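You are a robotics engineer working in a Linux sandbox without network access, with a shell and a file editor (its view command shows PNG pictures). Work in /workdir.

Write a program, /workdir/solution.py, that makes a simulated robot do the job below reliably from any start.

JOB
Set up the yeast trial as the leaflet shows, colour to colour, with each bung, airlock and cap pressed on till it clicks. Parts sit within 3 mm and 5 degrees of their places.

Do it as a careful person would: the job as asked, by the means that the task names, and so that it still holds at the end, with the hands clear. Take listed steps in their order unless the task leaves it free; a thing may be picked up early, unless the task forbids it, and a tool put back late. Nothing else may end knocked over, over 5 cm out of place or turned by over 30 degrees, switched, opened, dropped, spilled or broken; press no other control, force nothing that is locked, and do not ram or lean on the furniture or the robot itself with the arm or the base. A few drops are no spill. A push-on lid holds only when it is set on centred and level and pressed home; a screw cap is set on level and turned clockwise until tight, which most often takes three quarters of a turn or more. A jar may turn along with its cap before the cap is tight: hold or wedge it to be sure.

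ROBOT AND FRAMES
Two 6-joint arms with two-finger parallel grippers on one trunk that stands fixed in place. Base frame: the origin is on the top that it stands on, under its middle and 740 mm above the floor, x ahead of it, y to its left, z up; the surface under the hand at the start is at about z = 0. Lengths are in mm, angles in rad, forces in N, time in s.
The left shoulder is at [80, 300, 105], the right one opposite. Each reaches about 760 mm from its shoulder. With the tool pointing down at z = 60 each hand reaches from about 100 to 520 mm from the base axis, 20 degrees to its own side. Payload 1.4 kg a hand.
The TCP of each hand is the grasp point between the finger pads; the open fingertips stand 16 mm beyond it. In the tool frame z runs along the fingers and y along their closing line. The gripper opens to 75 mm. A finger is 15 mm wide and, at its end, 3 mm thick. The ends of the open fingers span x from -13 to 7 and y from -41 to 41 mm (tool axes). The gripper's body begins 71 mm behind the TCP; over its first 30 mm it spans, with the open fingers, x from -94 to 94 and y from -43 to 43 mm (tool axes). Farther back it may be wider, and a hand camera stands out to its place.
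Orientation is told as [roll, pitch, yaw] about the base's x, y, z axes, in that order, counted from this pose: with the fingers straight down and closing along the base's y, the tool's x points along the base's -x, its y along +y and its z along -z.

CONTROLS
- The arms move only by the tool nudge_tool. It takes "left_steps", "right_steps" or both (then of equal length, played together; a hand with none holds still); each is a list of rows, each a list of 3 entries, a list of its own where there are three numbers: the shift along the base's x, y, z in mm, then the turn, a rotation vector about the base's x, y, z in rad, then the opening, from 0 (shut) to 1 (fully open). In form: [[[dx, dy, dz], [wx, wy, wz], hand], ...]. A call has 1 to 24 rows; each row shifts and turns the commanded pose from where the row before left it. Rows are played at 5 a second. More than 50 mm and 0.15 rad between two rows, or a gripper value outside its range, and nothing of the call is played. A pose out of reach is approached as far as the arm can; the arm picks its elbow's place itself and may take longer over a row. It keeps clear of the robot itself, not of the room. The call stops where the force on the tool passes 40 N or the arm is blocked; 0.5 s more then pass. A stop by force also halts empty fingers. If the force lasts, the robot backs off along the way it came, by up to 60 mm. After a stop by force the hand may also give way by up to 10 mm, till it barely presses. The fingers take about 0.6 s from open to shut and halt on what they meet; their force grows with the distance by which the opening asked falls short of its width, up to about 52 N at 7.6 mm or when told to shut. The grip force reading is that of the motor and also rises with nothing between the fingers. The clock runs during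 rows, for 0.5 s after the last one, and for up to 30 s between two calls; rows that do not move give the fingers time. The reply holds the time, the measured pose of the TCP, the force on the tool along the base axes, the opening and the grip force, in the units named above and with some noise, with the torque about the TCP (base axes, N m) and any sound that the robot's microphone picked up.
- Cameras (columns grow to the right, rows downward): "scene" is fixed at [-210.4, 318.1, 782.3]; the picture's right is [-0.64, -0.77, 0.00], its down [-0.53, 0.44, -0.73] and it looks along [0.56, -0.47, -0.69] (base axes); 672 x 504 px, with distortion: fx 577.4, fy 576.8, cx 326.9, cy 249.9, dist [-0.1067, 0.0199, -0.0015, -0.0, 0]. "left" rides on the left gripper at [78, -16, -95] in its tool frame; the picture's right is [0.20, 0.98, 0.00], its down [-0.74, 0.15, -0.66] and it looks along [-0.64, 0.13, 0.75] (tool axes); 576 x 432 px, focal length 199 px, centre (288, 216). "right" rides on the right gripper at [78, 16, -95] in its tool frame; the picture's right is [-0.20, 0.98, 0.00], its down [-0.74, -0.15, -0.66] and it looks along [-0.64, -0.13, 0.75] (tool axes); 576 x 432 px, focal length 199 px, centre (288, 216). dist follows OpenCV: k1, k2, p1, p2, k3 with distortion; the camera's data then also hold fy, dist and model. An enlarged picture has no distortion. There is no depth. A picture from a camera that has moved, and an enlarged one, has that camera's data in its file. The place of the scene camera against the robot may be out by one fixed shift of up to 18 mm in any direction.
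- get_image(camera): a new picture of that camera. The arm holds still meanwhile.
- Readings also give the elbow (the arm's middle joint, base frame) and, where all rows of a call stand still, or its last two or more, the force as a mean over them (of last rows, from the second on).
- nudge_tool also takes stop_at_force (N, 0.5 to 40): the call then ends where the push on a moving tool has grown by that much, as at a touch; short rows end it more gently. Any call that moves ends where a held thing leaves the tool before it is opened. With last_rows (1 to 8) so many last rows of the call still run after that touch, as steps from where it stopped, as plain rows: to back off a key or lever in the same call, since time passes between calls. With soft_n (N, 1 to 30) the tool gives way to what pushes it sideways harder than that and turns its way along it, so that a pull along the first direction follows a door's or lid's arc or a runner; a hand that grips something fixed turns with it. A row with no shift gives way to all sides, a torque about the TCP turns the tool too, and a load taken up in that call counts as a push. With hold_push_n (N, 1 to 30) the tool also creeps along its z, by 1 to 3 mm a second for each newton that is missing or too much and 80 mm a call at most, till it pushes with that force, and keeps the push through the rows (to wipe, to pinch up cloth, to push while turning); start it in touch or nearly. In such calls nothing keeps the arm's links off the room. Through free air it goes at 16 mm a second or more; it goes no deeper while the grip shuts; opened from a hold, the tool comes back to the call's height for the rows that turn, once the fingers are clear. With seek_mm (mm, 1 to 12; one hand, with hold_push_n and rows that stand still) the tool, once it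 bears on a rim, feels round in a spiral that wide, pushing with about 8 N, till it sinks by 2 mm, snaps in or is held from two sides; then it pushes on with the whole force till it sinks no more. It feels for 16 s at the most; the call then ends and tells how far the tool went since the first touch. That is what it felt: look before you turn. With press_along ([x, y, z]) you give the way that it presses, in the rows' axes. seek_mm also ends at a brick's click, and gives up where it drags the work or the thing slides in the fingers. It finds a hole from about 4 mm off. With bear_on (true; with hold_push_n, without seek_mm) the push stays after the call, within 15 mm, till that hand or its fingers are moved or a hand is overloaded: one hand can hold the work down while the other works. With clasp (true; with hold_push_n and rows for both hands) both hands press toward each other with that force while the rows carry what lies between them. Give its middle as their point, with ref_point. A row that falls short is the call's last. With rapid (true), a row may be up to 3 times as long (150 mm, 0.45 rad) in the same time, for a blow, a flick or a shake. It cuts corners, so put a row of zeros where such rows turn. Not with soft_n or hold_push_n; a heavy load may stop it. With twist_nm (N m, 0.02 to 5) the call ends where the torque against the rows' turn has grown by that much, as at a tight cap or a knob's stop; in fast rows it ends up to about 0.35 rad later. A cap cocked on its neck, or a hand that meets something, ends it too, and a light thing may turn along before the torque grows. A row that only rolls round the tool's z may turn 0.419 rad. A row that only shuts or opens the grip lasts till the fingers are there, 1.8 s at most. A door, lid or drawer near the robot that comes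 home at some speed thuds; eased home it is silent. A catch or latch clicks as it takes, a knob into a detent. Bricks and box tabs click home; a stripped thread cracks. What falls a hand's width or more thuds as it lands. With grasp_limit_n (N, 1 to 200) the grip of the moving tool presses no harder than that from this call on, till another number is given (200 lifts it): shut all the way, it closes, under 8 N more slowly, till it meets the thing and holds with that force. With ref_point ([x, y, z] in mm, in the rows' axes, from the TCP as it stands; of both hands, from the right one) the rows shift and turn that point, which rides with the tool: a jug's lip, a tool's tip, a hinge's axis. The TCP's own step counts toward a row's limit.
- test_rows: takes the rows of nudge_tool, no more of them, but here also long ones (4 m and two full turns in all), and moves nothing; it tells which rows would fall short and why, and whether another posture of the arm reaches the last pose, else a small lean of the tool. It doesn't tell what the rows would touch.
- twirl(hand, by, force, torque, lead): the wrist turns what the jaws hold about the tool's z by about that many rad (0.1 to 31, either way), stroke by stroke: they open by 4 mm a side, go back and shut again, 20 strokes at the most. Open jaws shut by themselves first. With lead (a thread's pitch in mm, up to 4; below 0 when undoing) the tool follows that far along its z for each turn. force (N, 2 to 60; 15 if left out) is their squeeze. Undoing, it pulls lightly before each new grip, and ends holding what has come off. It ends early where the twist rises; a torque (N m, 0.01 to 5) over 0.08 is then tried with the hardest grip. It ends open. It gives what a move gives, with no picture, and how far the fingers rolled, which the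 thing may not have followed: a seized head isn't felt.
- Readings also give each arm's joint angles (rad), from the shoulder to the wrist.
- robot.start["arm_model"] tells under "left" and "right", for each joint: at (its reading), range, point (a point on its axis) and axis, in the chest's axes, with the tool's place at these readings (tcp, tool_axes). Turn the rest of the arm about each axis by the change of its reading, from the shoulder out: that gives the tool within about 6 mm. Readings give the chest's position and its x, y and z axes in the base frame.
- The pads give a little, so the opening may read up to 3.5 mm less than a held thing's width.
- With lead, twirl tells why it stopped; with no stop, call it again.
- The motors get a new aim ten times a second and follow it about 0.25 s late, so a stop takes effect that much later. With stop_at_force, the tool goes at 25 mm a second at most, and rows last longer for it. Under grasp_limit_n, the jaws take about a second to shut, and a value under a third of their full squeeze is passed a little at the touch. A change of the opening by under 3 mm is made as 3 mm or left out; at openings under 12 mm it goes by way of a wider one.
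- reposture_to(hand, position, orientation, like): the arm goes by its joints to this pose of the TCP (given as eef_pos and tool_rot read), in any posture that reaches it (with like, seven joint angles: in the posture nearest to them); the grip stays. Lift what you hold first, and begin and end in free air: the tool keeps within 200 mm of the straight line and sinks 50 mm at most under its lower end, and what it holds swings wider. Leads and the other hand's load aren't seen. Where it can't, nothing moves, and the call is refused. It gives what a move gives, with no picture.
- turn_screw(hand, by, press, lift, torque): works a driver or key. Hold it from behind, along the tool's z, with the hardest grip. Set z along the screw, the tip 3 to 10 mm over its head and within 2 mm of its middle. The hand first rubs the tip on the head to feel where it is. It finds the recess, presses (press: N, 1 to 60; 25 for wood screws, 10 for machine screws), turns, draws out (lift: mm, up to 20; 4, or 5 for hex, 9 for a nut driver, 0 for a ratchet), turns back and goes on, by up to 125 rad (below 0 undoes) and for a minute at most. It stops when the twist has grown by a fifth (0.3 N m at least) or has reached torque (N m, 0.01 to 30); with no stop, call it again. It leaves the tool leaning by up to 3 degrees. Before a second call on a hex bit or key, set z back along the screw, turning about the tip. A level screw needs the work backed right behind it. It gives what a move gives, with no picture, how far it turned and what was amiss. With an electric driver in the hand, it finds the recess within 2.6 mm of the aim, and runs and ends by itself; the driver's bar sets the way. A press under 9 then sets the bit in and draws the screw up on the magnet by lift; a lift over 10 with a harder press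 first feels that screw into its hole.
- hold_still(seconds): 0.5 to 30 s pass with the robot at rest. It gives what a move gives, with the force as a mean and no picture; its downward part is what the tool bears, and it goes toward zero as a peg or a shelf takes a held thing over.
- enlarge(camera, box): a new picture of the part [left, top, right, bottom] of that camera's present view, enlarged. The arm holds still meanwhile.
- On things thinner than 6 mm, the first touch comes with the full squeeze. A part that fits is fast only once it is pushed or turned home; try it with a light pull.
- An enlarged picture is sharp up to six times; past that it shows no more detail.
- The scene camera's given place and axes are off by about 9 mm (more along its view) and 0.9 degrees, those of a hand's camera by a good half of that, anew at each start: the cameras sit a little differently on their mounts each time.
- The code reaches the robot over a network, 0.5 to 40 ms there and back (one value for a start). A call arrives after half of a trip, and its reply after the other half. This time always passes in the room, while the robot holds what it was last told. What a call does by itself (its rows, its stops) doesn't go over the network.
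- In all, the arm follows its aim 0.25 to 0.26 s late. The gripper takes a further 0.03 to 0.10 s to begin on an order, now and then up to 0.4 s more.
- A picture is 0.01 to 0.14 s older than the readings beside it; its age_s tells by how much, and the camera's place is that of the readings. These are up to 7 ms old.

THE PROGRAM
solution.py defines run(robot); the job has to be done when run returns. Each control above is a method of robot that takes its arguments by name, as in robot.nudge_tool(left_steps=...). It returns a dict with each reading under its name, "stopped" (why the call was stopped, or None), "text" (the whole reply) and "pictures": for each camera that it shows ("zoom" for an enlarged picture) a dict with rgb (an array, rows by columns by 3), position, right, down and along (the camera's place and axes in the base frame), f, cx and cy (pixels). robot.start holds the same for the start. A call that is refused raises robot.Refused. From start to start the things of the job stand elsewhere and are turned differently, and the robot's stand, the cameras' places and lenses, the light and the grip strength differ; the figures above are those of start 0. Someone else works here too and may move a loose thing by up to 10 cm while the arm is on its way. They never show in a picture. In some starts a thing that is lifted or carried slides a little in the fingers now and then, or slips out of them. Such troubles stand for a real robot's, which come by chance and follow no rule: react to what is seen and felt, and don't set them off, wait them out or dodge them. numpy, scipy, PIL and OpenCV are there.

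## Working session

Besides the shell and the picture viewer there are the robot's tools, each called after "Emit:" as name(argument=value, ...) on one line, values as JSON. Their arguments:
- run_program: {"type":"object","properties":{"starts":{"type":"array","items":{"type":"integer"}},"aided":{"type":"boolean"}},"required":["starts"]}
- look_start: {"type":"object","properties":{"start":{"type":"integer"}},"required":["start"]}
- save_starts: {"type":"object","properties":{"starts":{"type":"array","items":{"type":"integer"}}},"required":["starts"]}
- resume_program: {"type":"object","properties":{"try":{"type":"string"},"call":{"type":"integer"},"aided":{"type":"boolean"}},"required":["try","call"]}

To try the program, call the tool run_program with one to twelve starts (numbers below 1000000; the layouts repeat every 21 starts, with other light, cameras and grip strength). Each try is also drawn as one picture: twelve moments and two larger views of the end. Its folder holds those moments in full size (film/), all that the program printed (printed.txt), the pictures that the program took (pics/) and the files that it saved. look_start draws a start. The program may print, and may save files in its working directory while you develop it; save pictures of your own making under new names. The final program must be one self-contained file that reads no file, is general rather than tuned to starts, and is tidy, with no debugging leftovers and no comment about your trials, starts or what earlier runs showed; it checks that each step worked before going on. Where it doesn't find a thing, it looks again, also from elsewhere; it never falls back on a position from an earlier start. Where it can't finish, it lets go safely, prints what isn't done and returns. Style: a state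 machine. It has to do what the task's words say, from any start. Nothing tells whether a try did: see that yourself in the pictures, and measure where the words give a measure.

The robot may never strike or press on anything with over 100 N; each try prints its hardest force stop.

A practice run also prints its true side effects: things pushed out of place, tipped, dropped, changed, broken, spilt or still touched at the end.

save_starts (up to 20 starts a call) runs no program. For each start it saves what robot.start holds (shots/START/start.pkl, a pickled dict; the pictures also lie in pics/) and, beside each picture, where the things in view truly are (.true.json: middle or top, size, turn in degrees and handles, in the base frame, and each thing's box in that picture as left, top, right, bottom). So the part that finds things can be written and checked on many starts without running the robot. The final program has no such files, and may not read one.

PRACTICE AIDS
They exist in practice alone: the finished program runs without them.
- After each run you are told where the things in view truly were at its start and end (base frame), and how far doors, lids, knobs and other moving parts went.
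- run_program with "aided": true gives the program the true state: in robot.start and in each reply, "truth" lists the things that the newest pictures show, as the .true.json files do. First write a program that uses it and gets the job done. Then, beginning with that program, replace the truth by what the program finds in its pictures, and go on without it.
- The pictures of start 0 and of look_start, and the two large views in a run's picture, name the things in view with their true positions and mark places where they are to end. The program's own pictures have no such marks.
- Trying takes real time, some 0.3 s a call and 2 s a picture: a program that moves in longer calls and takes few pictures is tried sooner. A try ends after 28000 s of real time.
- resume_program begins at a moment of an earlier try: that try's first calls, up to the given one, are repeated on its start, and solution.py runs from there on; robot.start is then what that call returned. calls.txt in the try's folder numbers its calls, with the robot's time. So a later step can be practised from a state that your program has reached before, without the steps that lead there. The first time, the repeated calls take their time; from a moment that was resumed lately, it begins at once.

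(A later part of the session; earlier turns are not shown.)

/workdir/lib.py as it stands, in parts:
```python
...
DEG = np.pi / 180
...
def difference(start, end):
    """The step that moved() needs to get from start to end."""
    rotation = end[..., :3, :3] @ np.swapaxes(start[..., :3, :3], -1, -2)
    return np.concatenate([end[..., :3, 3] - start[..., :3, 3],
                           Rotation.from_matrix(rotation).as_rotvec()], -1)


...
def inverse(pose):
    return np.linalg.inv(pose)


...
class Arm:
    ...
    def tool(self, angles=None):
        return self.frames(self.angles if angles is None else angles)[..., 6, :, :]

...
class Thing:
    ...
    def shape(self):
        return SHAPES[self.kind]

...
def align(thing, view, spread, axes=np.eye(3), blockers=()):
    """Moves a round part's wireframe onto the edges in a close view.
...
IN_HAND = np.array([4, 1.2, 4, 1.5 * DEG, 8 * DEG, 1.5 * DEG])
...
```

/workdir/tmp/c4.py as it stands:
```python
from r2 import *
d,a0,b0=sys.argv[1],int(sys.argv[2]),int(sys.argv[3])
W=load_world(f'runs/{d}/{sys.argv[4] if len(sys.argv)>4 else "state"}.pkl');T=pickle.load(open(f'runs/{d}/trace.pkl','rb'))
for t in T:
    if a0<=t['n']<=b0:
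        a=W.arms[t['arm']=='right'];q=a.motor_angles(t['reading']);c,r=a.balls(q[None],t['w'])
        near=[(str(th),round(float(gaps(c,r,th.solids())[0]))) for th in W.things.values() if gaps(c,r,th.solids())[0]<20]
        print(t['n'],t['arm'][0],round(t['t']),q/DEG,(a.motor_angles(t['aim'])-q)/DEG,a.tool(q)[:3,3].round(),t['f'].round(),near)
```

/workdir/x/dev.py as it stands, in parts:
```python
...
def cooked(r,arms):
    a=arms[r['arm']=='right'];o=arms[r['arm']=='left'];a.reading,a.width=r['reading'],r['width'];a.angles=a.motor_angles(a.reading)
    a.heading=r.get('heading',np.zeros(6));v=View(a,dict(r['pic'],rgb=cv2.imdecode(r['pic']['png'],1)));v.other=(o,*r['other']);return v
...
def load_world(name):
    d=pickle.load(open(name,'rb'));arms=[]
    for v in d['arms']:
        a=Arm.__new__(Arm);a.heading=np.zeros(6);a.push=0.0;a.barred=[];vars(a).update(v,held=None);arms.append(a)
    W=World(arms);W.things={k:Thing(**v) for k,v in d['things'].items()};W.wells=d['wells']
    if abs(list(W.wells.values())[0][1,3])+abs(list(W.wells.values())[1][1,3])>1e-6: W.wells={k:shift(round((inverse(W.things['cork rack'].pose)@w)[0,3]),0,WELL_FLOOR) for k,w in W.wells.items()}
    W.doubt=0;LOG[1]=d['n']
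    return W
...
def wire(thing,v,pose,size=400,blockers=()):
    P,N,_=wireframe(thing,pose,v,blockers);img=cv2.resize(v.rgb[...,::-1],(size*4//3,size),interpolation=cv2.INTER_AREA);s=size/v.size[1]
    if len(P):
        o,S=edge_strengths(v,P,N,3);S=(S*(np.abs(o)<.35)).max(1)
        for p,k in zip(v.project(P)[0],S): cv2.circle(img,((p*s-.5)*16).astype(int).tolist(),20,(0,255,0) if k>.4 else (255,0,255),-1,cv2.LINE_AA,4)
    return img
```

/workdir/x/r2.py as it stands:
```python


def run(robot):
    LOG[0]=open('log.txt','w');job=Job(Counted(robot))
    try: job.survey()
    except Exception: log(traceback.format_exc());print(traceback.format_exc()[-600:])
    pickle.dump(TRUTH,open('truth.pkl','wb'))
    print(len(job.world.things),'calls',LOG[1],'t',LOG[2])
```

```bash
cd /workdir && sed -n '/265 431s/,/298 482s/p' runs/039_start155/log.txt | cut -c1-250; ./py tmp/c4.py 039_start155 276 292 state265 | cut -c1-220; ./py tmp/d3.py 039_start155/state265 "yellow airlock" | head -3; ./mo 039_start155 276-292
```

```text
[265 431s]    measure red cap 0.72 1.0 1.0 [ 345.3 -249.2    7.8] lean 0.2 d [ 5.3 -9.2 -0.2] T0:[334.0, -248.0, 8.0] tilt 0 yaw -96.0
[265 431s] CHOOSE red cap
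[265 431s]    move yellow airlock right leave 17.83 w 9 h -2.12 tilt 130.0 [ 27.8  70.7 -56.3  28.7 -32.9  70.5] [ 438.  -338.1]
[265 431s] APPROACH yellow airlock
[276 459s]    measure yellow airlock 0.71 0.54 0.97 [728.4 -59.3  16.6] lean 90.2 d [3.3 0.1 0.4] T0:[716.0, -58.0, 17.0] tilt 90 yaw 124.0
[279 460s]    measure yellow airlock 0.77 0.54 0.85 [728.7 -59.4  16.2] lean 90.2 d [ 0.4 -0.1 -0.4] T0:[716.0, -58.0, 17.0] tilt 90 yaw 124.0
[279 460s] GRIP yellow airlock
[281 462s] TROUBLE the right arm cannot reach there
[281 462s] RECOVER yellow airlock
[281 462s] LET_GO yellow airlock
[287 467s] CHOOSE yellow airlock
[287 467s]    move yellow airlock right leave 19.31 w 9 h -2.12 tilt 130.0 [ 27.9  75.3 -65.8  34.4 -34.   72. ] [ 421.9 -278. ]
[287 467s] APPROACH yellow airlock
[292 477s]    measure yellow airlock 0.18 0.13 0.89 [724.3 -68.7  14.9] lean 90.0 d [-5.1 -9.8 -1.5] T0:[735.0, -46.0, 17.0] tilt 90 yaw 33.0
[292 477s] TROUBLE the yellow airlock is not where it was
[292 477s] RECOVER yellow airlock
[292 477s] LET_GO yellow airlock
[298 482s] CHOOSE yellow airlock
278 r 460 [ 28.4  68.9 -57.9  32.8 -34.1  72.4] [-0.   1.  -1.1  0.7 -0.4  0.7] [688. -24.  45.] [-2. -0.  0.] [('cork rack', 19), ('yellow airlock', 9)]
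281 r 462 [ 27.9  79.2 -72.8  38.3 -34.2  71.7] [-0.2 -2.9  6.  -3.2 -0.2 -0.3] [698. -26.  17.] [ 0.  0. -0.] [('cork rack', 13), ('yellow airlock', 5), ('blue cap', 19)]
283 r 464 [ 29.9  58.7 -40.7  21.  -40.4  77.8] [ 0.5  0.  -0.2  5.6  4.1 -3.2] [679. -27.  78.] [ 8.  2. -6.] []
285 r 465 [ 32.2  53.6 -41.9  34.2 -37.5  75.8] [ 0.  -0.8  1.4 -0.2 -0.1  0.3] [638. -12. 102.] [ 1.  0. -2.] []
287 r 467 [ 33.8  49.7 -44.6  42.2 -38.5  77.2] [ 0.1 -0.4 -0.1  0.4 -0.3  0.4] [616.  -8. 142.] [ 0. -1. -3.] []
289 r 476 [ 30.4  61.6 -47.5  31.9 -36.6  74.6] [-0.1 -0.9  2.  -2.   0.9 -0.6] [663. -18.  58.] [-5. -3.  0.] [('cork rack', 15)]
291 r 477 [ 29.9  61.7 -46.5  30.  -35.4  73.7] [-0.1 -0.7  2.2 -2.2  0.7 -0.5] [666. -19.  55.] [-0.  0.  1.] [('cork rack', 13)]
039_start155/state265 [726.  -58.7  16.5] lean 90.0 [ 0.6 -0.8 -0. ]
    wood stand [699.8 150.1  13.7] lean 0.0 [ 1.  0. -0.]
    yellow airlock [726.  -58.7  16.5] lean 90.0 [-0.  0. -1.]
```

```bash
cd /workdir && grep -n -E "blue cap|BARRED|STOP" runs/039_start168/log.txt | grep -v -E "CHOOSE|APPROACH b| RECOVER|LET_GO" | cut -c1-330 | head -70
```

```text
34:[160 237s] blue cap [ 141.2 -385.3    8.7] lean 0.0 T7:[141.0, -388.0, 8.0] tilt 0 yaw 52.0
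53:[193 301s]    move blue cap right leave 13.26 w 41 h 33.17 tilt -22.0 [-76.8  -5.9  48.3  64.6  10.1  28.8] [160.  30.]
55:[200 317s]    measure blue cap 0.85 1.0 1.0 [ 141.9 -385.2    7.6] lean 0.7 d [ 0.8  0.1 -1.1] T0:[141.0, -388.0, 8.0] tilt 0 yaw 52.0
56:[203 318s]    measure blue cap 0.82 1.0 1.0 [ 141.8 -385.6    7.5] lean 0.7 d [-0.1 -0.4 -0.1] T0:[141.0, -388.0, 8.0] tilt 0 yaw 52.0
57:[203 318s] GRIP blue cap
58:[204 318s] BARRED right 5 right hand would fall short: row 5 (row 5: the arm would meet the robot's body; short by 5.0 mm and 0.0 rad; no clear posture reaches the last pose from here; it does with the tool turned by [0.07, 0.227, 0.087] rad about the base [-77.   -4.5  48.4  63.3  11.   29. ]
63:[206 320s]    move blue cap right leave 14.82 w 41 h 33.18 tilt -18.0 [-72.7  -8.1  48.7  63.6   8.2  27.3] [160.  30.]
65:[211 328s]    measure blue cap 0.84 1.0 1.0 [ 141.1 -385.1    7.4] lean 0.6 d [-0.7  0.5 -0.1] T0:[141.0, -388.0, 8.0] tilt 0 yaw 52.0
66:[214 329s]    measure blue cap 0.8 1.0 1.0 [ 141.1 -385.5    7.3] lean 0.6 d [ 0.  -0.4 -0.2] T0:[141.0, -388.0, 8.0] tilt 0 yaw 52.0
67:[214 329s] GRIP blue cap
68:[215 329s] BARRED right 5 right hand would fall short: row 4, 5 (row 4: the arm would meet the robot's body; short by 5.0 mm and 0.0 rad; no clear posture reaches the last pose from here; it does with the tool turned by [0.052, 0.244, 0.07] rad about the b [-72.6  -8.8  48.7  63.8   7.4  27.7]
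73:[217 331s]    move blue cap right leave 15.94 w 41 h 32.95 tilt -28.0 [-85.7  -1.8  48.8  65.   14.5  30.6] [160.  30.]
75:[222 340s]    measure blue cap 0.94 1.0 1.0 [ 141.9 -385.5    7.5] lean 0.6 d [0.8 0.  0.2] T0:[141.0, -388.0, 8.0] tilt 0 yaw 52.0
76:[223 340s] BARRED right 3 right hand would fall short: row 3 (row 3: the arm would meet the robot's body; short by 3.0 mm and 0.0 rad; no clear posture reaches the last pose from here; it does with the tool turned by [0.122, 0.209, 0.122] rad about the bas [-87.2  -3.5  45.4  69.6  14.7  29.5]
81:[225 341s]    move blue cap right leave 14.94 w 41 h 32.5 tilt -34.0 [-91.4   2.7  48.6  65.7  17.9  29.3] [160.  30.]
83:[230 348s]    measure blue cap 0.94 1.0 1.0 [ 142.2 -385.6    8. ] lean 1.6 d [ 0.3 -0.3  0.5] T0:[141.0, -388.0, 8.0] tilt 0 yaw 52.0
84:[231 348s] BARRED right 3 right hand would fall short: row 2, 3 (row 2: the arm would meet the robot's body; short by 5.0 mm and 0.0 rad; no clear posture reaches the last pose from here) [-93.6  -0.5  43.7  72.4  17.8  27.6]
89:[233 350s]    move blue cap right leave 15.92 w 41 h 33.19 tilt -20.0 [-67.8  -5.8  46.9  64.1   6.8  20.2] [160.  30.]
91:[238 358s]    measure blue cap 0.81 1.0 1.0 [ 140.4 -385.4    7.5] lean 0.7 d [-1.8  0.4 -0.5] T0:[141.0, -388.0, 8.0] tilt 0 yaw 52.0
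92:[241 360s]    measure blue cap 0.76 1.0 1.0 [ 141.1 -385.1    7.6] lean 0.6 d [0.7 0.3 0. ] T0:[141.0, -388.0, 8.0] tilt 0 yaw 52.0
93:[241 360s] GRIP blue cap
96:[250 373s] TROUBLE the fingers missed the blue cap
100:[255 377s] SEARCH blue cap
103:[266 390s]    found blue cap [ 153.1 -383.2    6.4] lean 0.0 T0:[154.0, -386.0, 8.0] tilt 0 yaw 52.0
105:[266 390s]    move blue cap right leave 13.23 w 41 h 21.64 tilt -10.0 [-59.1 -10.7  50.7  57.4   3.2  23.8] [160.  30.]
107:[273 400s]    measure blue cap 0.71 1.0 1.0 [ 153.5 -383.7    7.3] lean 0.3 d [ 0.4 -0.4  0.9] T0:[154.0, -386.0, 8.0] tilt 0 yaw 52.0
108:[276 401s]    measure blue cap 0.76 1.0 1.0 [ 153.9 -383.8    7.3] lean 0.3 d [ 0.4 -0.2 -0. ] T0:[154.0, -386.0, 8.0] tilt 0 yaw 52.0
109:[276 401s] GRIP blue cap
112:[281 408s] LIFT blue cap
113:[284 409s]    measure blue cap 0.82 1.0 0.78 [ 155.3 -388.3   58.1] lean 0.2 d [ 0.4 -0.2  1.1] T0:[156.0, -391.0, 58.0] tilt 0 yaw 51.0
114:[284 409s] CARRY blue cap
116:[288 418s] SET_DOWN blue cap
117:[289 418s]    measure blue cap 0.79 1.0 0.77 [164.7  28.3  33.3] lean 0.5 d [ 0.7  0.7 -0.2] T0:[162.0, 26.0, 35.0] tilt 0 yaw 118.0
118:[293 422s] RELEASE blue cap
119:[296 424s] CHECK blue cap
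120:[297 424s]    measure blue cap 0.77 1.0 1.0 [157.3  30.7   6.6] lean 0.1 d [-2.8  0.7 -1.4] T0:[156.0, 29.0, 8.0] tilt 0 yaw 117.0
476:[847 945s]    move blue cap right seat 7.11 w 41 h 20.89 tilt 30.0 [ 67.5   8.6  29.   32.8  27.3 -55.3] [ 371.7 -291.8]
478:[852 952s]    measure blue cap 0.74 1.0 1.0 [157.5  32.1   6.6] lean 0.3 d [ 0.2  1.4 -0. ] T0:[156.0, 29.0, 8.0] tilt 0 yaw 117.0
479:[855 953s]    measure blue cap 0.72 0.92 1.0 [157.8  31.9   6.6] lean 0.2 d [ 0.4 -0.2 -0. ] T0:[156.0, 29.0, 8.0] tilt 0 yaw 117.0
480:[855 953s] GRIP blue cap
483:[864 965s] LIFT blue cap
484:[867 967s]    measure blue cap 0.69 0.98 0.72 [163.1  21.6  59. ] lean 0.8 d [ 0.2 -0.8  1.1] T0:[161.0, 19.0, 59.0] tilt 1 yaw 117.0
485:[867 967s] CARRY blue cap
487:[871 976s] LINE_UP blue cap
488:[872 976s]    measure blue cap 0.68 1.0 0.8 [ 372.6 -294.2  243.2] lean 0.9 d [-1.1  1.2 -0.3] T0:[373.0, -296.0, 243.0] tilt 1 yaw -8.0
497:[887 988s]    measure blue cap 0.7 1.0 0.75 [ 365.6 -291.4  228.8] lean 1.6 d [-6.   1.8  2. ] T0:[372.0, -294.0, 226.0] tilt 0 yaw -9.0
504:[897 998s]    measure blue cap 0.68 1.0 0.74 [ 370.8 -291.9  225.7] lean 0.5 d [-0.1  0.9 -0.4] T0:[377.0, -295.0, 223.0] tilt 1 yaw -9.0
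505:[897 998s] INSERT blue cap
508:[902 1001s] PRESS blue cap
513:[910 1004s] RELEASE blue cap
515:[915 1008s] CHECK blue cap
516:[916 1008s]    measure blue cap 0.37 0.36 1.0 [ 375.  -291.4  221.5] lean 1.0 d [4.  0.9 8.2] T0:[537.0, -303.0, 8.0] tilt 0 yaw -20.0
520:[917 1008s]    move blue cap right refit 0.0 w 41 h 16.87 tilt 60.0 [-14.1 -31.1  31.8  33.1  32.7 -22.2] [ 370.8 -294. ]
522:[922 1013s]    measure blue cap 0.56 0.67 0.96 [ 367.8 -290.   207.5] lean 3.5 d [-3.7  2.3 -5.8] T0:[537.0, -303.0, 8.0] tilt 0 yaw -20.0
523:[922 1013s] TROUBLE the blue cap is not where it was
527:[924 1015s] SEARCH blue cap
530:[935 1028s]    found blue cap [ 538.  -302.2    7.4] lean 0.0 T0:[537.0, -303.0, 8.0] tilt 0 yaw -20.0
532:[935 1028s]    move blue cap right seat 7.26 w 41 h 19.84 tilt 40.0 [ -6.9  27.1  10.1  19.5  26.5 -36.4] [ 370.8 -294. ]
534:[942 1038s]    measure blue cap 0.65 1.0 1.0 [ 537.5 -303.2    8.8] lean 0.6 d [-0.4 -0.9  1.3] T0:[537.0, -303.0, 8.0] tilt 0 yaw -20.0
535:[945 1040s]    measure blue cap 0.73 1.0 1.0 [ 537.2 -302.9    7.6] lean 0.3 d [-0.3  0.3 -1.1] T0:[537.0, -303.0, 8.0] tilt 0 yaw -20.0
536:[945 1040s] GRIP blue cap
539:[948 1044s] LIFT blue cap
540:[951 1046s]    measure blue cap 0.76 1.0 0.75 [ 525.9 -310.5   58.2] lean 0.6 d [ 1.8 -0.6  2.3] T0:[525.0, -311.0, 57.0] tilt 0 yaw -19.0
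541:[951 1046s] CARRY blue cap
543:[955 1054s] LINE_UP blue cap
544:[956 1054s]    measure blue cap 0.75 1.0 0.8 [ 371.9 -297.6  244.2] lean 1.0 d [-4.4  1.6  0.4] T0:[376.0, -301.0, 244.0] tilt 1 yaw -61.0
549:[965 1061s]    measure blue cap 0.73 1.0 0.78 [ 370.1 -292.4  226.1] lean 0.7 d [-0.3  0.4 -0.1] T0:[374.0, -295.0, 225.0] tilt 1 yaw -62.0
550:[965 1061s] INSERT blue cap
553:[970 1066s] PRESS blue cap
558:[978 1069s] RELEASE blue cap
```

```bash
cd /workdir && sed -n '487,520p;543,575p' runs/039_start168/log.txt | cut -c1-250; ./mo 039_start168 872-990
```

```text
[871 976s] LINE_UP blue cap
[872 976s]    measure blue cap 0.68 1.0 0.8 [ 372.6 -294.2  243.2] lean 0.9 d [-1.1  1.2 -0.3] T0:[373.0, -296.0, 243.0] tilt 1 yaw -8.0
[877 980s]    measure blue airlock 0.54 0.97 0.78 [ 371.6 -293.   169.9] lean 0.5 d [ 0.5 -1.1 -1.3] T0:[371.0, -294.0, 170.0] tilt 0 yaw -135.0
[877 980s]    line [ 0.4  0.7 20.3] 0.94 T0:[372.0, -293.0, 231.0] tilt 0 yaw -9.0 T0:[371.0, -294.0, 170.0] tilt 0 yaw -135.0
[880 983s]    measure blue airlock 0.54 0.94 0.69 [ 371.6 -292.8  170.6] lean 0.5 d [0.1 0.3 0.6] T0:[371.0, -294.0, 170.0] tilt 0 yaw -135.0
[880 983s]    line [ 0.   1.7 13.4] 0.92 T0:[371.0, -292.0, 224.0] tilt 0 yaw -9.0 T0:[371.0, -294.0, 170.0] tilt 0 yaw -135.0
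[883 986s]    measure blue airlock 0.53 0.92 0.73 [ 371.5 -292.4  170.8] lean 0.7 d [-0.   0.4  0.3] T0:[371.0, -294.0, 170.0] tilt 0 yaw -135.0
[883 986s]    line [ 0.  -2.5 14.8] 1.09 T0:[371.0, -296.0, 226.0] tilt 0 yaw -10.0 T0:[371.0, -294.0, 170.0] tilt 0 yaw -135.0
[886 988s]    measure blue airlock 0.55 0.9 0.75 [ 371.3 -292.4  170.6] lean 0.8 d [-0.1 -0.1 -0.2] T0:[371.0, -294.0, 170.0] tilt 0 yaw -135.0
[886 988s]    line [ 0.6 -0.5 15.2] 1.14 T0:[372.0, -294.0, 226.0] tilt 0 yaw -9.0 T0:[371.0, -294.0, 170.0] tilt 0 yaw -135.0
[887 988s]    measure blue cap 0.7 1.0 0.75 [ 365.6 -291.4  228.8] lean 1.6 d [-6.   1.8  2. ] T0:[372.0, -294.0, 226.0] tilt 0 yaw -9.0
[890 992s]    measure blue airlock 0.57 0.9 0.64 [ 370.9 -292.2  171.4] lean 0.4 d [-0.7  0.2  0.7] T0:[371.0, -294.0, 170.0] tilt 0 yaw -135.0
[890 992s]    line [-3.1  0.6 13.6] 0.62 T0:[374.0, -295.0, 224.0] tilt 1 yaw -9.0 T0:[371.0, -294.0, 170.0] tilt 0 yaw -135.0
[893 995s]    measure blue airlock 0.55 0.92 0.73 [ 371.5 -292.5  170.7] lean 0.8 d [ 0.8 -0.3 -0.7] T0:[371.0, -294.0, 170.0] tilt 0 yaw -135.0
[893 995s]    line [-2.2  0.  16.3] 1.12 T0:[375.0, -296.0, 226.0] tilt 1 yaw -9.0 T0:[371.0, -294.0, 170.0] tilt 0 yaw -135.0
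[896 998s]    measure blue airlock 0.54 0.92 0.72 [ 371.5 -292.4  170.8] lean 0.8 d [0.  0.  0.1] T0:[371.0, -294.0, 170.0] tilt 0 yaw -135.0
[896 998s]    line [-0.2 -0.3 14.3] 1.17 T0:[377.0, -296.0, 224.0] tilt 1 yaw -9.0 T0:[371.0, -294.0, 170.0] tilt 0 yaw -135.0
[897 998s]    measure blue cap 0.68 1.0 0.74 [ 370.8 -291.9  225.7] lean 0.5 d [-0.1  0.9 -0.4] T0:[377.0, -295.0, 223.0] tilt 1 yaw -9.0
[897 998s] INSERT blue cap
[899 999s]    in 6 [2.1 1.3 2.1] [0.4 0.2 0. ] F [0.3 0.1 4.2] w 40.0 T0:[379.0, -295.0, 219.0] tilt 13 yaw -12.0 T0:[371.0, -294.0, 170.0] tilt 0 yaw -135.0
[902 1001s]    in 0 [5.2 0.9 2.2] [ 0.5 -0.5  0.1] F [-0.6 -0.1  7.5] w 39.7 T0:[381.0, -294.0, 215.0] tilt 30 yaw -16.0 T0:[372.0, -294.0, 170.0] tilt 0 yaw -135.0
[902 1001s] PRESS blue cap
[904 1002s]    push 5.0 off [0.9 0.2 1.8] [ 0.  -0.6  0.1] F [-1.7  0.9  9.2] w 39.7 T0:[382.0, -294.0, 214.0] tilt 34 yaw -17.0 T0:[372.0, -294.0, 170.0] tilt 0 yaw -135.0
[906 1003s]    push 10.0 off [1.5 0.7 1.4] [ 0.1 -0.6  0.1] F [-0.4  0.9 11.6] w 39.7 T0:[382.0, -294.0, 214.0] tilt 38 yaw -18.0 T0:[371.0, -294.0, 170.0] tilt 0 yaw -135.0
[908 1004s]    push 15.0 off [ 2.2  1.1 -0.2] [ 0.1 -0.3  0.2] F [ 0.  -0.7 12.8] w 39.7 T0:[383.0, -294.0, 213.0] tilt 45 yaw -19.0 T0:[371.0, -294.0, 170.0] tilt 0 yaw -135.0
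[910 1004s]    push 20.0 off [-5.2  0.9 -7.3] [-0.1  1.9  0.2] F [ 1.8  0.4 10.3] w 39.7 T0:[375.0, -295.0, 206.0] tilt 70 yaw -34.0 T0:[359.0, -295.0, 171.0] tilt 4 yaw -135.0
[910 1004s] RELEASE blue cap
[913 1005s] SOUND heard: thud
[915 1008s] CHECK blue cap
[916 1008s]    measure blue cap 0.37 0.36 1.0 [ 375.  -291.4  221.5] lean 1.0 d [4.  0.9 8.2] T0:[537.0, -303.0, 8.0] tilt 0 yaw -20.0
[917 1008s]    measure blue airlock 0.51 0.9 0.49 [ 371.2 -293.9  169.9] lean 0.8 d [-0.3 -1.2 -0.9] T0:[371.0, -294.0, 170.0] tilt 0 yaw -134.0
[917 1008s]    check [1.3 1.  2.4] 2.42 False False
[917 1008s] CHOOSE blue cap
[917 1008s]    move blue cap right refit 0.0 w 41 h 16.87 tilt 60.0 [-14.1 -31.1  31.8  33.1  32.7 -22.2] [ 370.8 -294. ]
[955 1054s] LINE_UP blue cap
[956 1054s]    measure blue cap 0.75 1.0 0.8 [ 371.9 -297.6  244.2] lean 1.0 d [-4.4  1.6  0.4] T0:[376.0, -301.0, 244.0] tilt 1 yaw -61.0
[961 1058s]    measure blue airlock 0.54 0.94 0.81 [ 371.1 -293.4  170.4] lean 0.7 d [-0.1  0.2  0.5] T0:[371.0, -294.0, 170.0] tilt 0 yaw -134.0
[961 1058s]    line [ 1.  -2.3 17.6] 0.1 T0:[375.0, -298.0, 228.0] tilt 1 yaw -62.0 T0:[371.0, -294.0, 170.0] tilt 0 yaw -134.0
[964 1061s]    measure blue airlock 0.56 0.97 0.77 [ 370.9 -293.1  170.8] lean 0.5 d [-0.4  0.3  0.5] T0:[371.0, -294.0, 170.0] tilt 0 yaw -134.0
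[964 1061s]    line [-0.1  0.2 14.3] 0.03 T0:[374.0, -295.0, 225.0] tilt 1 yaw -62.0 T0:[371.0, -294.0, 170.0] tilt 0 yaw -134.0
[965 1061s]    measure blue cap 0.73 1.0 0.78 [ 370.1 -292.4  226.1] lean 0.7 d [-0.3  0.4 -0.1] T0:[374.0, -295.0, 225.0] tilt 1 yaw -62.0
[965 1061s] INSERT blue cap
[967 1063s]    in 6 [ 3.3 -0.6  2.6] [ 0.1 -1.3 -0.2] F [0.5 0.4 4.4] w 40.0 T0:[378.0, -295.0, 221.0] tilt 6 yaw -61.0 T0:[372.0, -294.0, 170.0] tilt 0 yaw -134.0
[970 1066s]    in 0 [ 8.1 -0.   5.1] [ 0.1 -2.7 -0.1] F [-0.2 -0.1  7.1] w 40.0 T0:[382.0, -295.0, 218.0] tilt 17 yaw -62.0 T0:[374.0, -294.0, 171.0] tilt 1 yaw -134.0
[970 1066s] PRESS blue cap
[972 1067s]    push 5.0 off [-0.5  1.1  2. ] [-0.1  0.1  0.2] F [-1.1 -0.5  9.5] w 40.0 T0:[381.0, -295.0, 215.0] tilt 33 yaw -64.0 T0:[372.0, -294.0, 170.0] tilt 1 yaw -134.0
[974 1068s]    push 10.0 off [0.4 1.  1.4] [-0.4 -0.2 -0. ] F [-0.8 -0.6 14. ] w 40.0 T0:[382.0, -295.0, 214.0] tilt 35 yaw -65.0 T0:[372.0, -294.0, 170.0] tilt 1 yaw -134.0
[976 1068s]    push 15.0 off [ 0.5 -0.4 -0.5] [-0.3  0.4 -0.1] F [-1.  -0.3 14.8] w 40.0 T0:[382.0, -295.0, 213.0] tilt 39 yaw -66.0 T0:[371.0, -294.0, 170.0] tilt 0 yaw -134.0
[978 1069s]    push 20.0 off [ 0.6  0.4 -2.3] [-0.5  0.9  0. ] F [ 2.4 -0.1 15. ] w 40.0 T0:[382.0, -296.0, 213.0] tilt 43 yaw -67.0 T0:[371.0, -294.0, 170.0] tilt 0 yaw -134.0
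[978 1069s] RELEASE blue cap
[981 1070s] SOUND heard: thud
[983 1073s] CHECK blue cap
[984 1073s]    measure blue cap 0.5 0.33 0.94 [ 373.3 -286.5  217.8] lean 7.4 d [1.7 6.3 4.6] T0:[442.0, -349.0, 8.0] tilt 180 yaw 67.0
[985 1073s]    measure blue airlock 0.57 0.89 0.53 [ 370.5 -292.9  170.7] lean 0.3 d [-0.5  0.2 -0.1] T0:[371.0, -294.0, 170.0] tilt 0 yaw -134.0
[985 1073s]    check [ 0.  -0.2  1.6] 1.64 False False
[985 1073s] CHOOSE blue cap
[985 1073s] FINISH blue cap
```

View /workdir/tmp/mo.png

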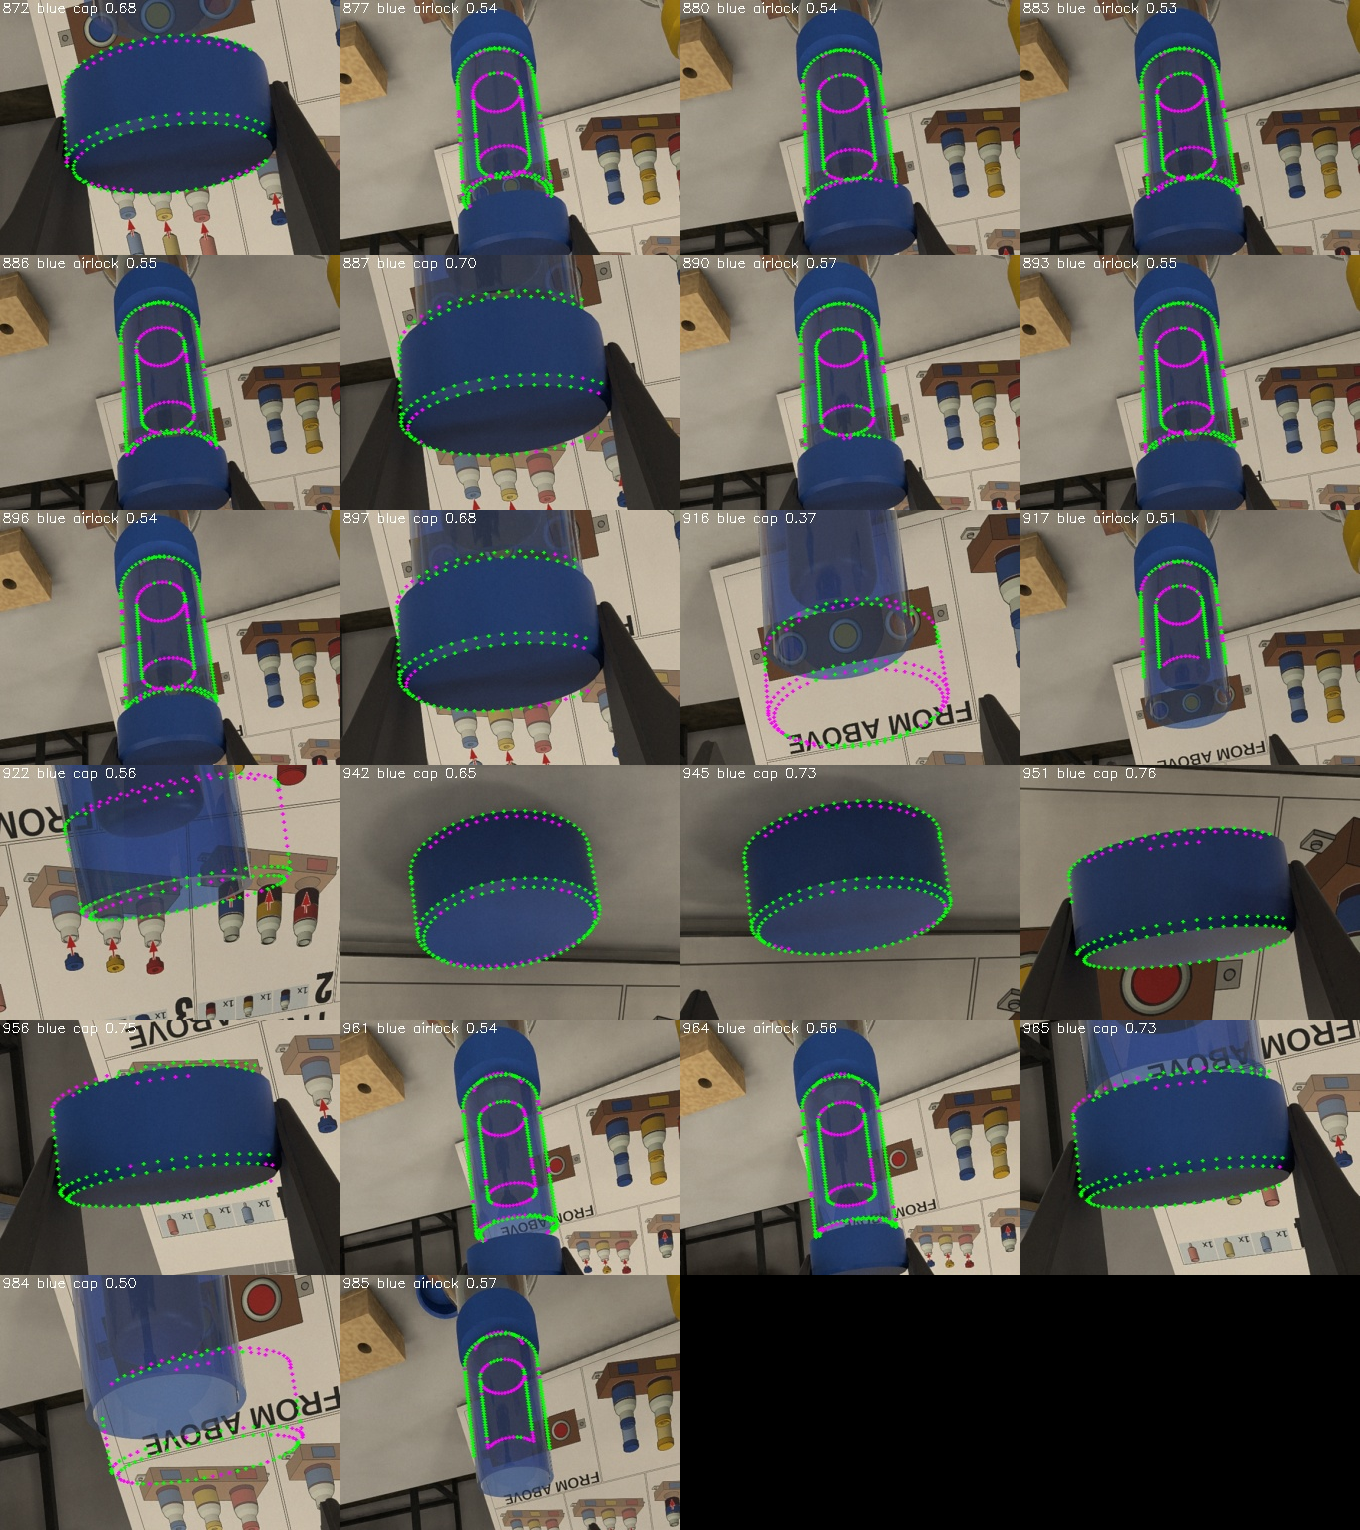

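```bash
cd /workdir && cat m/da_wire.py; sed -n 1,80p m/d_view.py; ls tmp/*.py | tr '\n' ' '
```

```text
# ---------------------------------------------------------------- close measurement

def rims_and_limbs(lines, eye):
    """Points on the edges that an eye sees of lines turned about z, and points just beyond them."""
    spots = []
    for line in lines:
        for r, z in line:
            spots += [((r, angle, z), (r, angle + 0.01, z))
                      for angle in np.linspace(0, 2 * np.pi, int(2 * r) + 20, endpoint=False)]
        for (r, z), (next_r, next_z) in itertools.pairwise(line):
            slope = (next_r - r) / (next_z - z + 1e-9)
            grazing = (r + slope * (eye[2] - z)) / length(eye[:2])
            for side in (1, -1) if abs(grazing) < 1 else ():
                angle = np.arctan2(eye[1], eye[0]) + side * np.arccos(grazing)
                spots += [[(r + slope * up, angle, z + up) for up in (rise, rise + 0.1)]
                          for rise in np.arange(0.7, next_z - z, 1.4)]
    r, angle, z = np.reshape(spots, (-1, 2, 3)).T
    return np.stack([r * np.cos(angle), r * np.sin(angle), z], -1)


def unblocked(points, eye, solids):
    """Which of the points an eye sees past the solids."""
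    if not solids:
        return np.ones(len(points), bool)
    steps = np.minimum(np.arange(3, 150, 3), length(eye - points)[:, None])
    return gaps(points[:, None] + unit(eye - points)[:, None] * steps[..., None], 0, solids) > -0.3


def wireframe(thing, pose, view, blockers=()):
    """The points of a round part's edges that a view shows, the normal in the picture at each,
    and what share they are of the edges that face the view.
    """
    eye, held = apply(inverse(pose), view.eye)[0], view.arm.held
    skin, within = (rims_and_limbs(lines, eye) for lines in (thing.shape.profile, thing.shape.within))
    points, beyond = apply(pose, np.concatenate([skin, within], 1))
    facing = unblocked(points, view.eye, thing.at(pose).solids())
    facing[skin.shape[1]:] = eye[2] > 0
    seen = (facing & view.shows(points, past_hand=thing is not held)
            & unblocked(points, view.eye, blockers))
    if thing is held and thing.shape.soft:
        seen &= np.abs(apply(inverse(view.arm.tool()), points)[:, 1]) < view.opening / 2 - 1
    along = unit(view.project(beyond)[0] - view.project(points)[0])
    return points[seen], along[seen, ::-1] * (1, -1), seen.sum() / facing.sum()


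def coloured_share(thing, pose, view, blockers=()):
    """How much of what a view shows of a part's coloured side does have its colour."""
    piece = thing.shape.coloured[0]
    middle = piece.mean(0)
    points = apply(pose, middle + (piece - middle) * (0.9, 0.9, 0.5))
    seen = (view.shows(points) & unblocked(points, view.eye, blockers)
            & ((points - apply(pose, middle)) @ (view.eye - points[0]) > 0))
    if seen.sum() < 8:
        return 1.0
    return sample(view.tinted(thing.colour), view.project(points[seen])[0][None]).mean()


def edge_strengths(view, points, normals, reach):
    """Offsets (mm) along the normals, and from 0 to 1 how clear an edge there is at each."""
    pixels, depth = view.project(points)
    scale = (view.focal / depth)[:, None, None]
    offsets = np.arange(-reach, reach, 0.6 / scale.mean())
    probes = pixels[:, None] + scale * offsets[:, None] * normals[:, None]
    along = scale * normals[:, None, ::-1] * (1, -1)
    image = cv2.GaussianBlur(np.sqrt(view.rgb + np.float32(10)), (0, 0), 0.7)
    rgb = np.mean([sample(image, probes + step * along) for step in np.linspace(-0.7, 0.7, 5)], 0)
    contrast = length(gaussian_filter1d(rgb, 1.0, axis=1, order=1))
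    sharp = np.maximum(contrast - grey_opening(contrast, (1, 13)), 0)
    sharp *= contrast == maximum_filter1d(contrast, 3)
    return offsets, sharp**2 / (sharp**2 + (1.5 * np.median(contrast) + 0.02) ** 2)


def align(thing, view, spread, axes=np.eye(3), blockers=()):
    """Moves a round part's wireframe onto the edges in a close view.

    spread is how far its middle may be off along, and about, the axes.
    Gives the pose and the share of the wireframe that was found.
    """
    start, to_foot = thing.pose @ shift(0, 0, thing.shape.middle), shift(0, 0, -thing.shape.middle)
    basis, random = np.kron(np.eye(2), axes) * spread, np.random.default_rng(0)

    def refine(best, reach, count, scatter, blurs):
        """The best step from a number of beginnings round the last one, and its score."""
        middle = moved(start, basis @ best)
        points, normals, _ = wireframe(thing, middle @ to_foot, view, blockers)
        if len(points) < 30:
            return best, 0.0
        pixels, depth = view.project(points)
        weights = 1 / (cdist(pixels, pixels) < 0.9 * view.focal / depth).sum(1)
        weights /= weights.sum()
        inward = -(normals * (pixels - view.centre)).sum(1) / view.focal
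        by_shift = np.c_[normals, inward] @ view.pose[:3, :3].T
        slopes = np.c_[by_shift, np.cross(points - middle[:3, 3], by_shift)] @ basis
        offsets, strengths = edge_strengths(view, points, normals, reach)
        rows, step = np.arange(len(points)), offsets[1] - offsets[0]
        trials = best + scatter * random.normal(size=(count, 6)) * (np.arange(count) > 0)[:, None]
        for blur in np.hypot(blurs, step):
            bell = np.exp(-0.5 * ((offsets - offsets[:, None]) / blur) ** 2)
            mass = strengths @ bell + 1e-9
            nearest, worth = (strengths * offsets) @ bell / mass, np.minimum(mass, 1) * weights[:, None]
            for _ in range(4):
                columns = np.rint(((trials - best) @ slopes.T + reach) / step).astype(int)
                columns = np.clip(columns, 0, len(offsets) - 1)
                weighted = worth[rows, columns][:, None] * slopes.T * (150 / blur**2)
                pull = weighted @ (nearest[rows, columns] + slopes @ best)[..., None]
                trials = np.linalg.solve(weighted @ slopes + np.eye(6), pull)[..., 0]
        scores = worth[rows, columns].sum(1)
        winner = np.argmax(150 * scores - 0.5 * length(trials) ** 2)
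        return trials[winner], scores[winner]

    far = refine(np.zeros(6), 13, 300, 1.0, (1.2, 0.6, 0.3, 0.2))[0]
    beginnings = (refine(far, 4, 60, 0.3, (1.2, 0.6, 0.3, 0.2))[0],
                  refine(np.zeros(6), 4, 40, 0.15, (0.5, 0.3, 0.2))[0])
    best, score = max((refine(each, 3, 1, 0.0, (0.3, 0.2)) for each in beginnings),
                      key=lambda result: 150 * result[1] - length(result[0]) ** 2)
    return respun(moved(start, basis @ best), start) @ to_foot, score

# ---------------------------------------------------------------- pictures

# hue from, hue to (degrees) and least saturation, once the table is made grey
TINTS = {'red': (-15, 10.5, 0.36), 'yellow': (40, 62, 0.38), 'blue': (205, 240, 0.3),
         'cork': (10.5, 31, 0.25), 'wood': (27, 44, 0.22)}
WIDE = dict(f=199.1, cx=288.0, cy=216.0, rgb=np.zeros((432, 576, 3), np.uint8))


def sample(image, pixels):
    """Values of an image at places whose pixel centres lie at half numbers."""
    grid = (pixels - 0.5).astype(np.float32)
    return cv2.remap(image, grid[..., 0], grid[..., 1], cv2.INTER_LINEAR,
                     borderMode=cv2.BORDER_REPLICATE).astype(float)


class View:
    """A picture of a hand's camera, with the posture in which it was taken."""

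    def __init__(self, arm, picture, other=None):
        self.arm, self.rgb = arm, picture['rgb']
        self.focal, self.centre = picture['f'], np.array([picture['cx'], picture['cy']])
        self.size = np.array(self.rgb.shape[1::-1])
        self.reading, self.opening = arm.reading, arm.width
        self.reported = camera_pose(picture) if 'along' in picture else arm.reading @ arm.mount
        self.other = (other, other.angles, other.width) if other else None
        self.slack, self.backlash = np.zeros(6), BACKLASH * arm.heading
        self.features, self.matches = None, {}
        self.place()

    def place(self):
        """Works out where the camera was, by the arm's present calibration."""
        self.angles = self.arm.motor_angles(self.reported @ inverse(self.arm.mount)) - self.backlash
        self.pose = self.arm.camera(self.angles + self.slack)
        self.eye, self.cache = self.pose[:3, 3], {}

    def project(self, points):
        local = (points - self.eye) @ self.pose[:3, :3]
        depth = np.maximum(local[..., 2], 1.0)
        return local[..., :2] / depth[..., None] * self.focal + self.centre, depth

    def rays(self, pixels):
        flat = (pixels - self.centre) / self.focal
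        return unit(np.c_[flat, np.ones(len(flat))] @ self.pose[:3, :3].T)

    def hidden(self):
        """The pixels that the robot's own arms cover."""
        if 'hidden' not in self.cache:
            mask = np.zeros(self.rgb.shape[:2], np.uint8)
            for arm, angles, opening in filter(None, [(self.arm, self.angles, self.opening),
                                                      self.other]):
                centres, radii = arm.balls(angles, opening)
                pixels, depth = self.project(centres)
                stretch = length(centres - self.eye) / depth
                for k in np.nonzero((depth > radii + 8) & (stretch < 2.5))[0]:
                    size = (radii[k] + 2) * self.focal / depth[k] * np.sqrt(stretch[k])
                    cv2.circle(mask, pixels[k].astype(int).tolist(), int(size), 1, -1)
            self.cache['hidden'] = cv2.morphologyEx(mask, cv2.MORPH_CLOSE, np.ones((9, 9)))
        return self.cache['hidden']

    def shows(self, points, border=3, past_hand=True):
        pixels, depth = self.project(points)
        seen = (depth > 20) & (pixels > border).all(-1) & (pixels < self.size - border).all(-1)
        if past_hand:
            x, y = np.clip(pixels, 0, self.size - 1).astype(int).T
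            seen &= self.hidden()[y, x].T == 0
        return seen

    def tinted(self, tint):
        """The pixels of one of the TINTS."""
        if tint not in self.cache:
            balanced = cv2.GaussianBlur(self.rgb, (0, 0), 0.7) / self.arm.white
            hue, saturation, value = cv2.split(
                cv2.cvtColor(balanced.astype(np.float32), cv2.COLOR_RGB2HSV))
            hue[hue > 300] -= 360
            strong = value * saturation > 12
            for name, (low, high, least) in TINTS.items():
                self.cache[name] = np.packbits((hue >= low) & (hue < high) & (saturation > least)
                                               & strong, axis=1)
        return np.unpackbits(self.cache[tint], axis=1)
tmp/c1.py tmp/c2.py tmp/c3.py tmp/c4.py tmp/c5.py tmp/c6.py tmp/d1.py tmp/d2.py tmp/d3.py tmp/d4.py tmp/dv.py tmp/e.py tmp/e1.py tmp/e2.py tmp/e3.py tmp/ed.py tmp/fake.py tmp/fl.py tmp/fr.py tmp/j1.py tmp/j2.py tmp/j3.py tmp/j4.py tmp/j5.py tmp/k1.py tmp/k2.py tmp/lay.py tmp/map.py tmp/ms.py tmp/ms_r.py tmp/mv.py tmp/p1.py tmp/plot.py tmp/q.py tmp/q1.py tmp/q10.py tmp/q2.py tmp/q3.py tmp/q4.py tmp/q5.py tmp/q6.py tmp/q7.py tmp/q8.py tmp/q9.py tmp/r1.py tmp/r2.py tmp/rt.py tmp/s1.py tmp/s2.py tmp/s3.py tmp/s4.py tmp/s5.py tmp/sh.py tmp/sl.py tmp/sv.py tmp/t1.py tmp/t2.py tmp/t3.py tmp/t4.py tmp/t5.py tmp/t6.py tmp/t7.py tmp/tr.py tmp/w.py 
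```

```bash
cd /workdir && cat tmp/w.py; cat > tmp/d5.py <<'E'
from w import *
def load(run,f):
    sts=sorted(glob.glob(f'runs/{run}/state*.pkl'),key=len)
    W=load_world(sts[0]);d=pickle.load(open(f,'rb'))
    v=cooked(d['views'][0],W.arms);t=Thing(d['kind'],d['colour'],d['prior'])
    for a in W.arms:a.held=None
    v.arm.held=t if d['held'] else d['load'] and Thing(*d['load'])
    return W,d,v,t
if __name__=='__main__':
    run=sys.argv[1];ims=[]
    for n in sys.argv[2:]:
        W,d,v,t=load(run,glob.glob(f'runs/{run}/fits/{int(n):04d}_m*.pkl')[0])
        g=lambda im:(255*(im/255)**.55).astype('u1')
        row=[]
        for pose in (d['prior'],d['pose']):
            im=wire(t,v,pose,480,d['blockers']);row.append(g(im))
        ims.append(np.hstack(row))
        ax=v.arm.tool()[:3,:3]
        for sp in (IN_HAND,IN_HAND/3,IN_HAND/8):
            p,s=align(t,v,sp,ax,d['blockers']);print(n,round(s,3),ax.T@difference(t.pose,p)[:3],ax.T@difference(t.pose,p)[3:]/DEG,'in tool',(inverse(v.arm.tool())@p@[0,0,t.shape.middle,1])[:3],v.opening)
    cv2.imwrite('tmp/mo.png',np.vstack(ims))
E
./py tmp/d5.py 039_start168 887 951 956
```

```text
from dv import *
def tworld(s):
    T=truth(s);st=pickle.load(open(f'shots/{s}/start.pkl','rb'));arms=[Arm(h,st) for h in ('left','right')]
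    W=World(arms);W.doubt=0
    for a in arms: a.angles=a.rest.copy()
    for n,t in T.items():
        c=np.array(t['centre']);k=n.split()
        if k[0] in COLOURS:
            h=SHAPES[k[1]].height
            W.things[n]=Thing(k[1],k[0],shift(c)@turn(2,t['yaw']*DEG)@turn(1,-t['tilt']*DEG)@shift(0,0,-h/2))
    t=T['airlock stand'];W.things['wood stand']=Thing('stand','wood',shift(*t['centre'][:2],0)@turn(2,t['yaw']*DEG))
    ry=t['yaw'];sc=np.array(t['centre'][:2]);t=T.get('leaflet',dict(yaw=-90,centre=[670,-200,133]));y=t['yaw']
    W.things['white leaflet']=Thing('leaflet','white',shift(t['centre'])@turn(2,(y+90)*DEG)@shift(-18,0,0)@turn(1,LEAFLET_LEAN-np.pi/2))
    y=ry;c={-90:sc+(-80,290),-45:sc+(-262,148),0:(400,70)}.get(int(y))
    r=W.things['cork rack']=Thing('rack','cork',shift(*c,0)@turn(2,y*DEG))
    W.wells={c:shift(x,0,WELL_FLOOR) for c,x in zip(COLOURS,(-95,0,95))}
    return W
if __name__=='__main__':
    for s in range(20):
        T=truth(s);print(s,len(T),T.get('leaflet',{}).get('yaw'),T.get('leaflet',{}).get('centre'),T.get('airlock stand',{}).get('centre'),sorted({f'{c} {k}' for c in COLOURS for k in KINDS}-set(T)))
    for s in (0,8,11):
        f=pickle.load(open(f'runs/008_start{s}/found.pkl','rb'))[2]
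        print(s,[(t.kind,t.pose[:3,3].round(),np.degrees(np.arctan2(t.pose[1,1 if t.kind=='leaflet' else 0],t.pose[0,1 if t.kind=='leaflet' else 0])).round()) for t in f[:3]])
887 0.7 [ 4.2  1.7 -4.6] [-1.1  0.6  0.6] in tool [6.1 1.9 6.1] 40.0
887 0.66 [ 0.2 -0.1  0.5] [-0.  -0.1  0. ] in tool [ 2.2  0.2 11.1] 40.0
887 0.645 [ 0.2 -0.1  0.4] [-0.  -0.2  0. ] in tool [ 2.3  0.2 11. ] 40.0
951 0.754 [-2.4 -1.6 -0.9] [ 0.1 -0.2 -0.1] in tool [ 1.4  1.5 10.6] 40.0
951 0.74 [-2.2 -1.5 -1.1] [ 0.1 -0.1 -0.1] in tool [ 1.6  1.6 10.4] 40.0
951 0.663 [-0.5 -0.6 -3.1] [ 0.2  0.1 -0.1] in tool [3.2 2.5 8.5] 40.0
956 0.76 [ 3.   1.2 -3.3] [-0.1  0.6  0.1] in tool [5.  2.6 6.9] 40.0
956 0.729 [ 0.4  0.1 -0.2] [-0.1  0.2  0.1] in tool [2.4 1.5 9.9] 40.0
956 0.72 [ 0.3  0.1 -0.1] [-0.   0.1  0. ] in tool [ 2.3  1.5 10.1] 40.0
```

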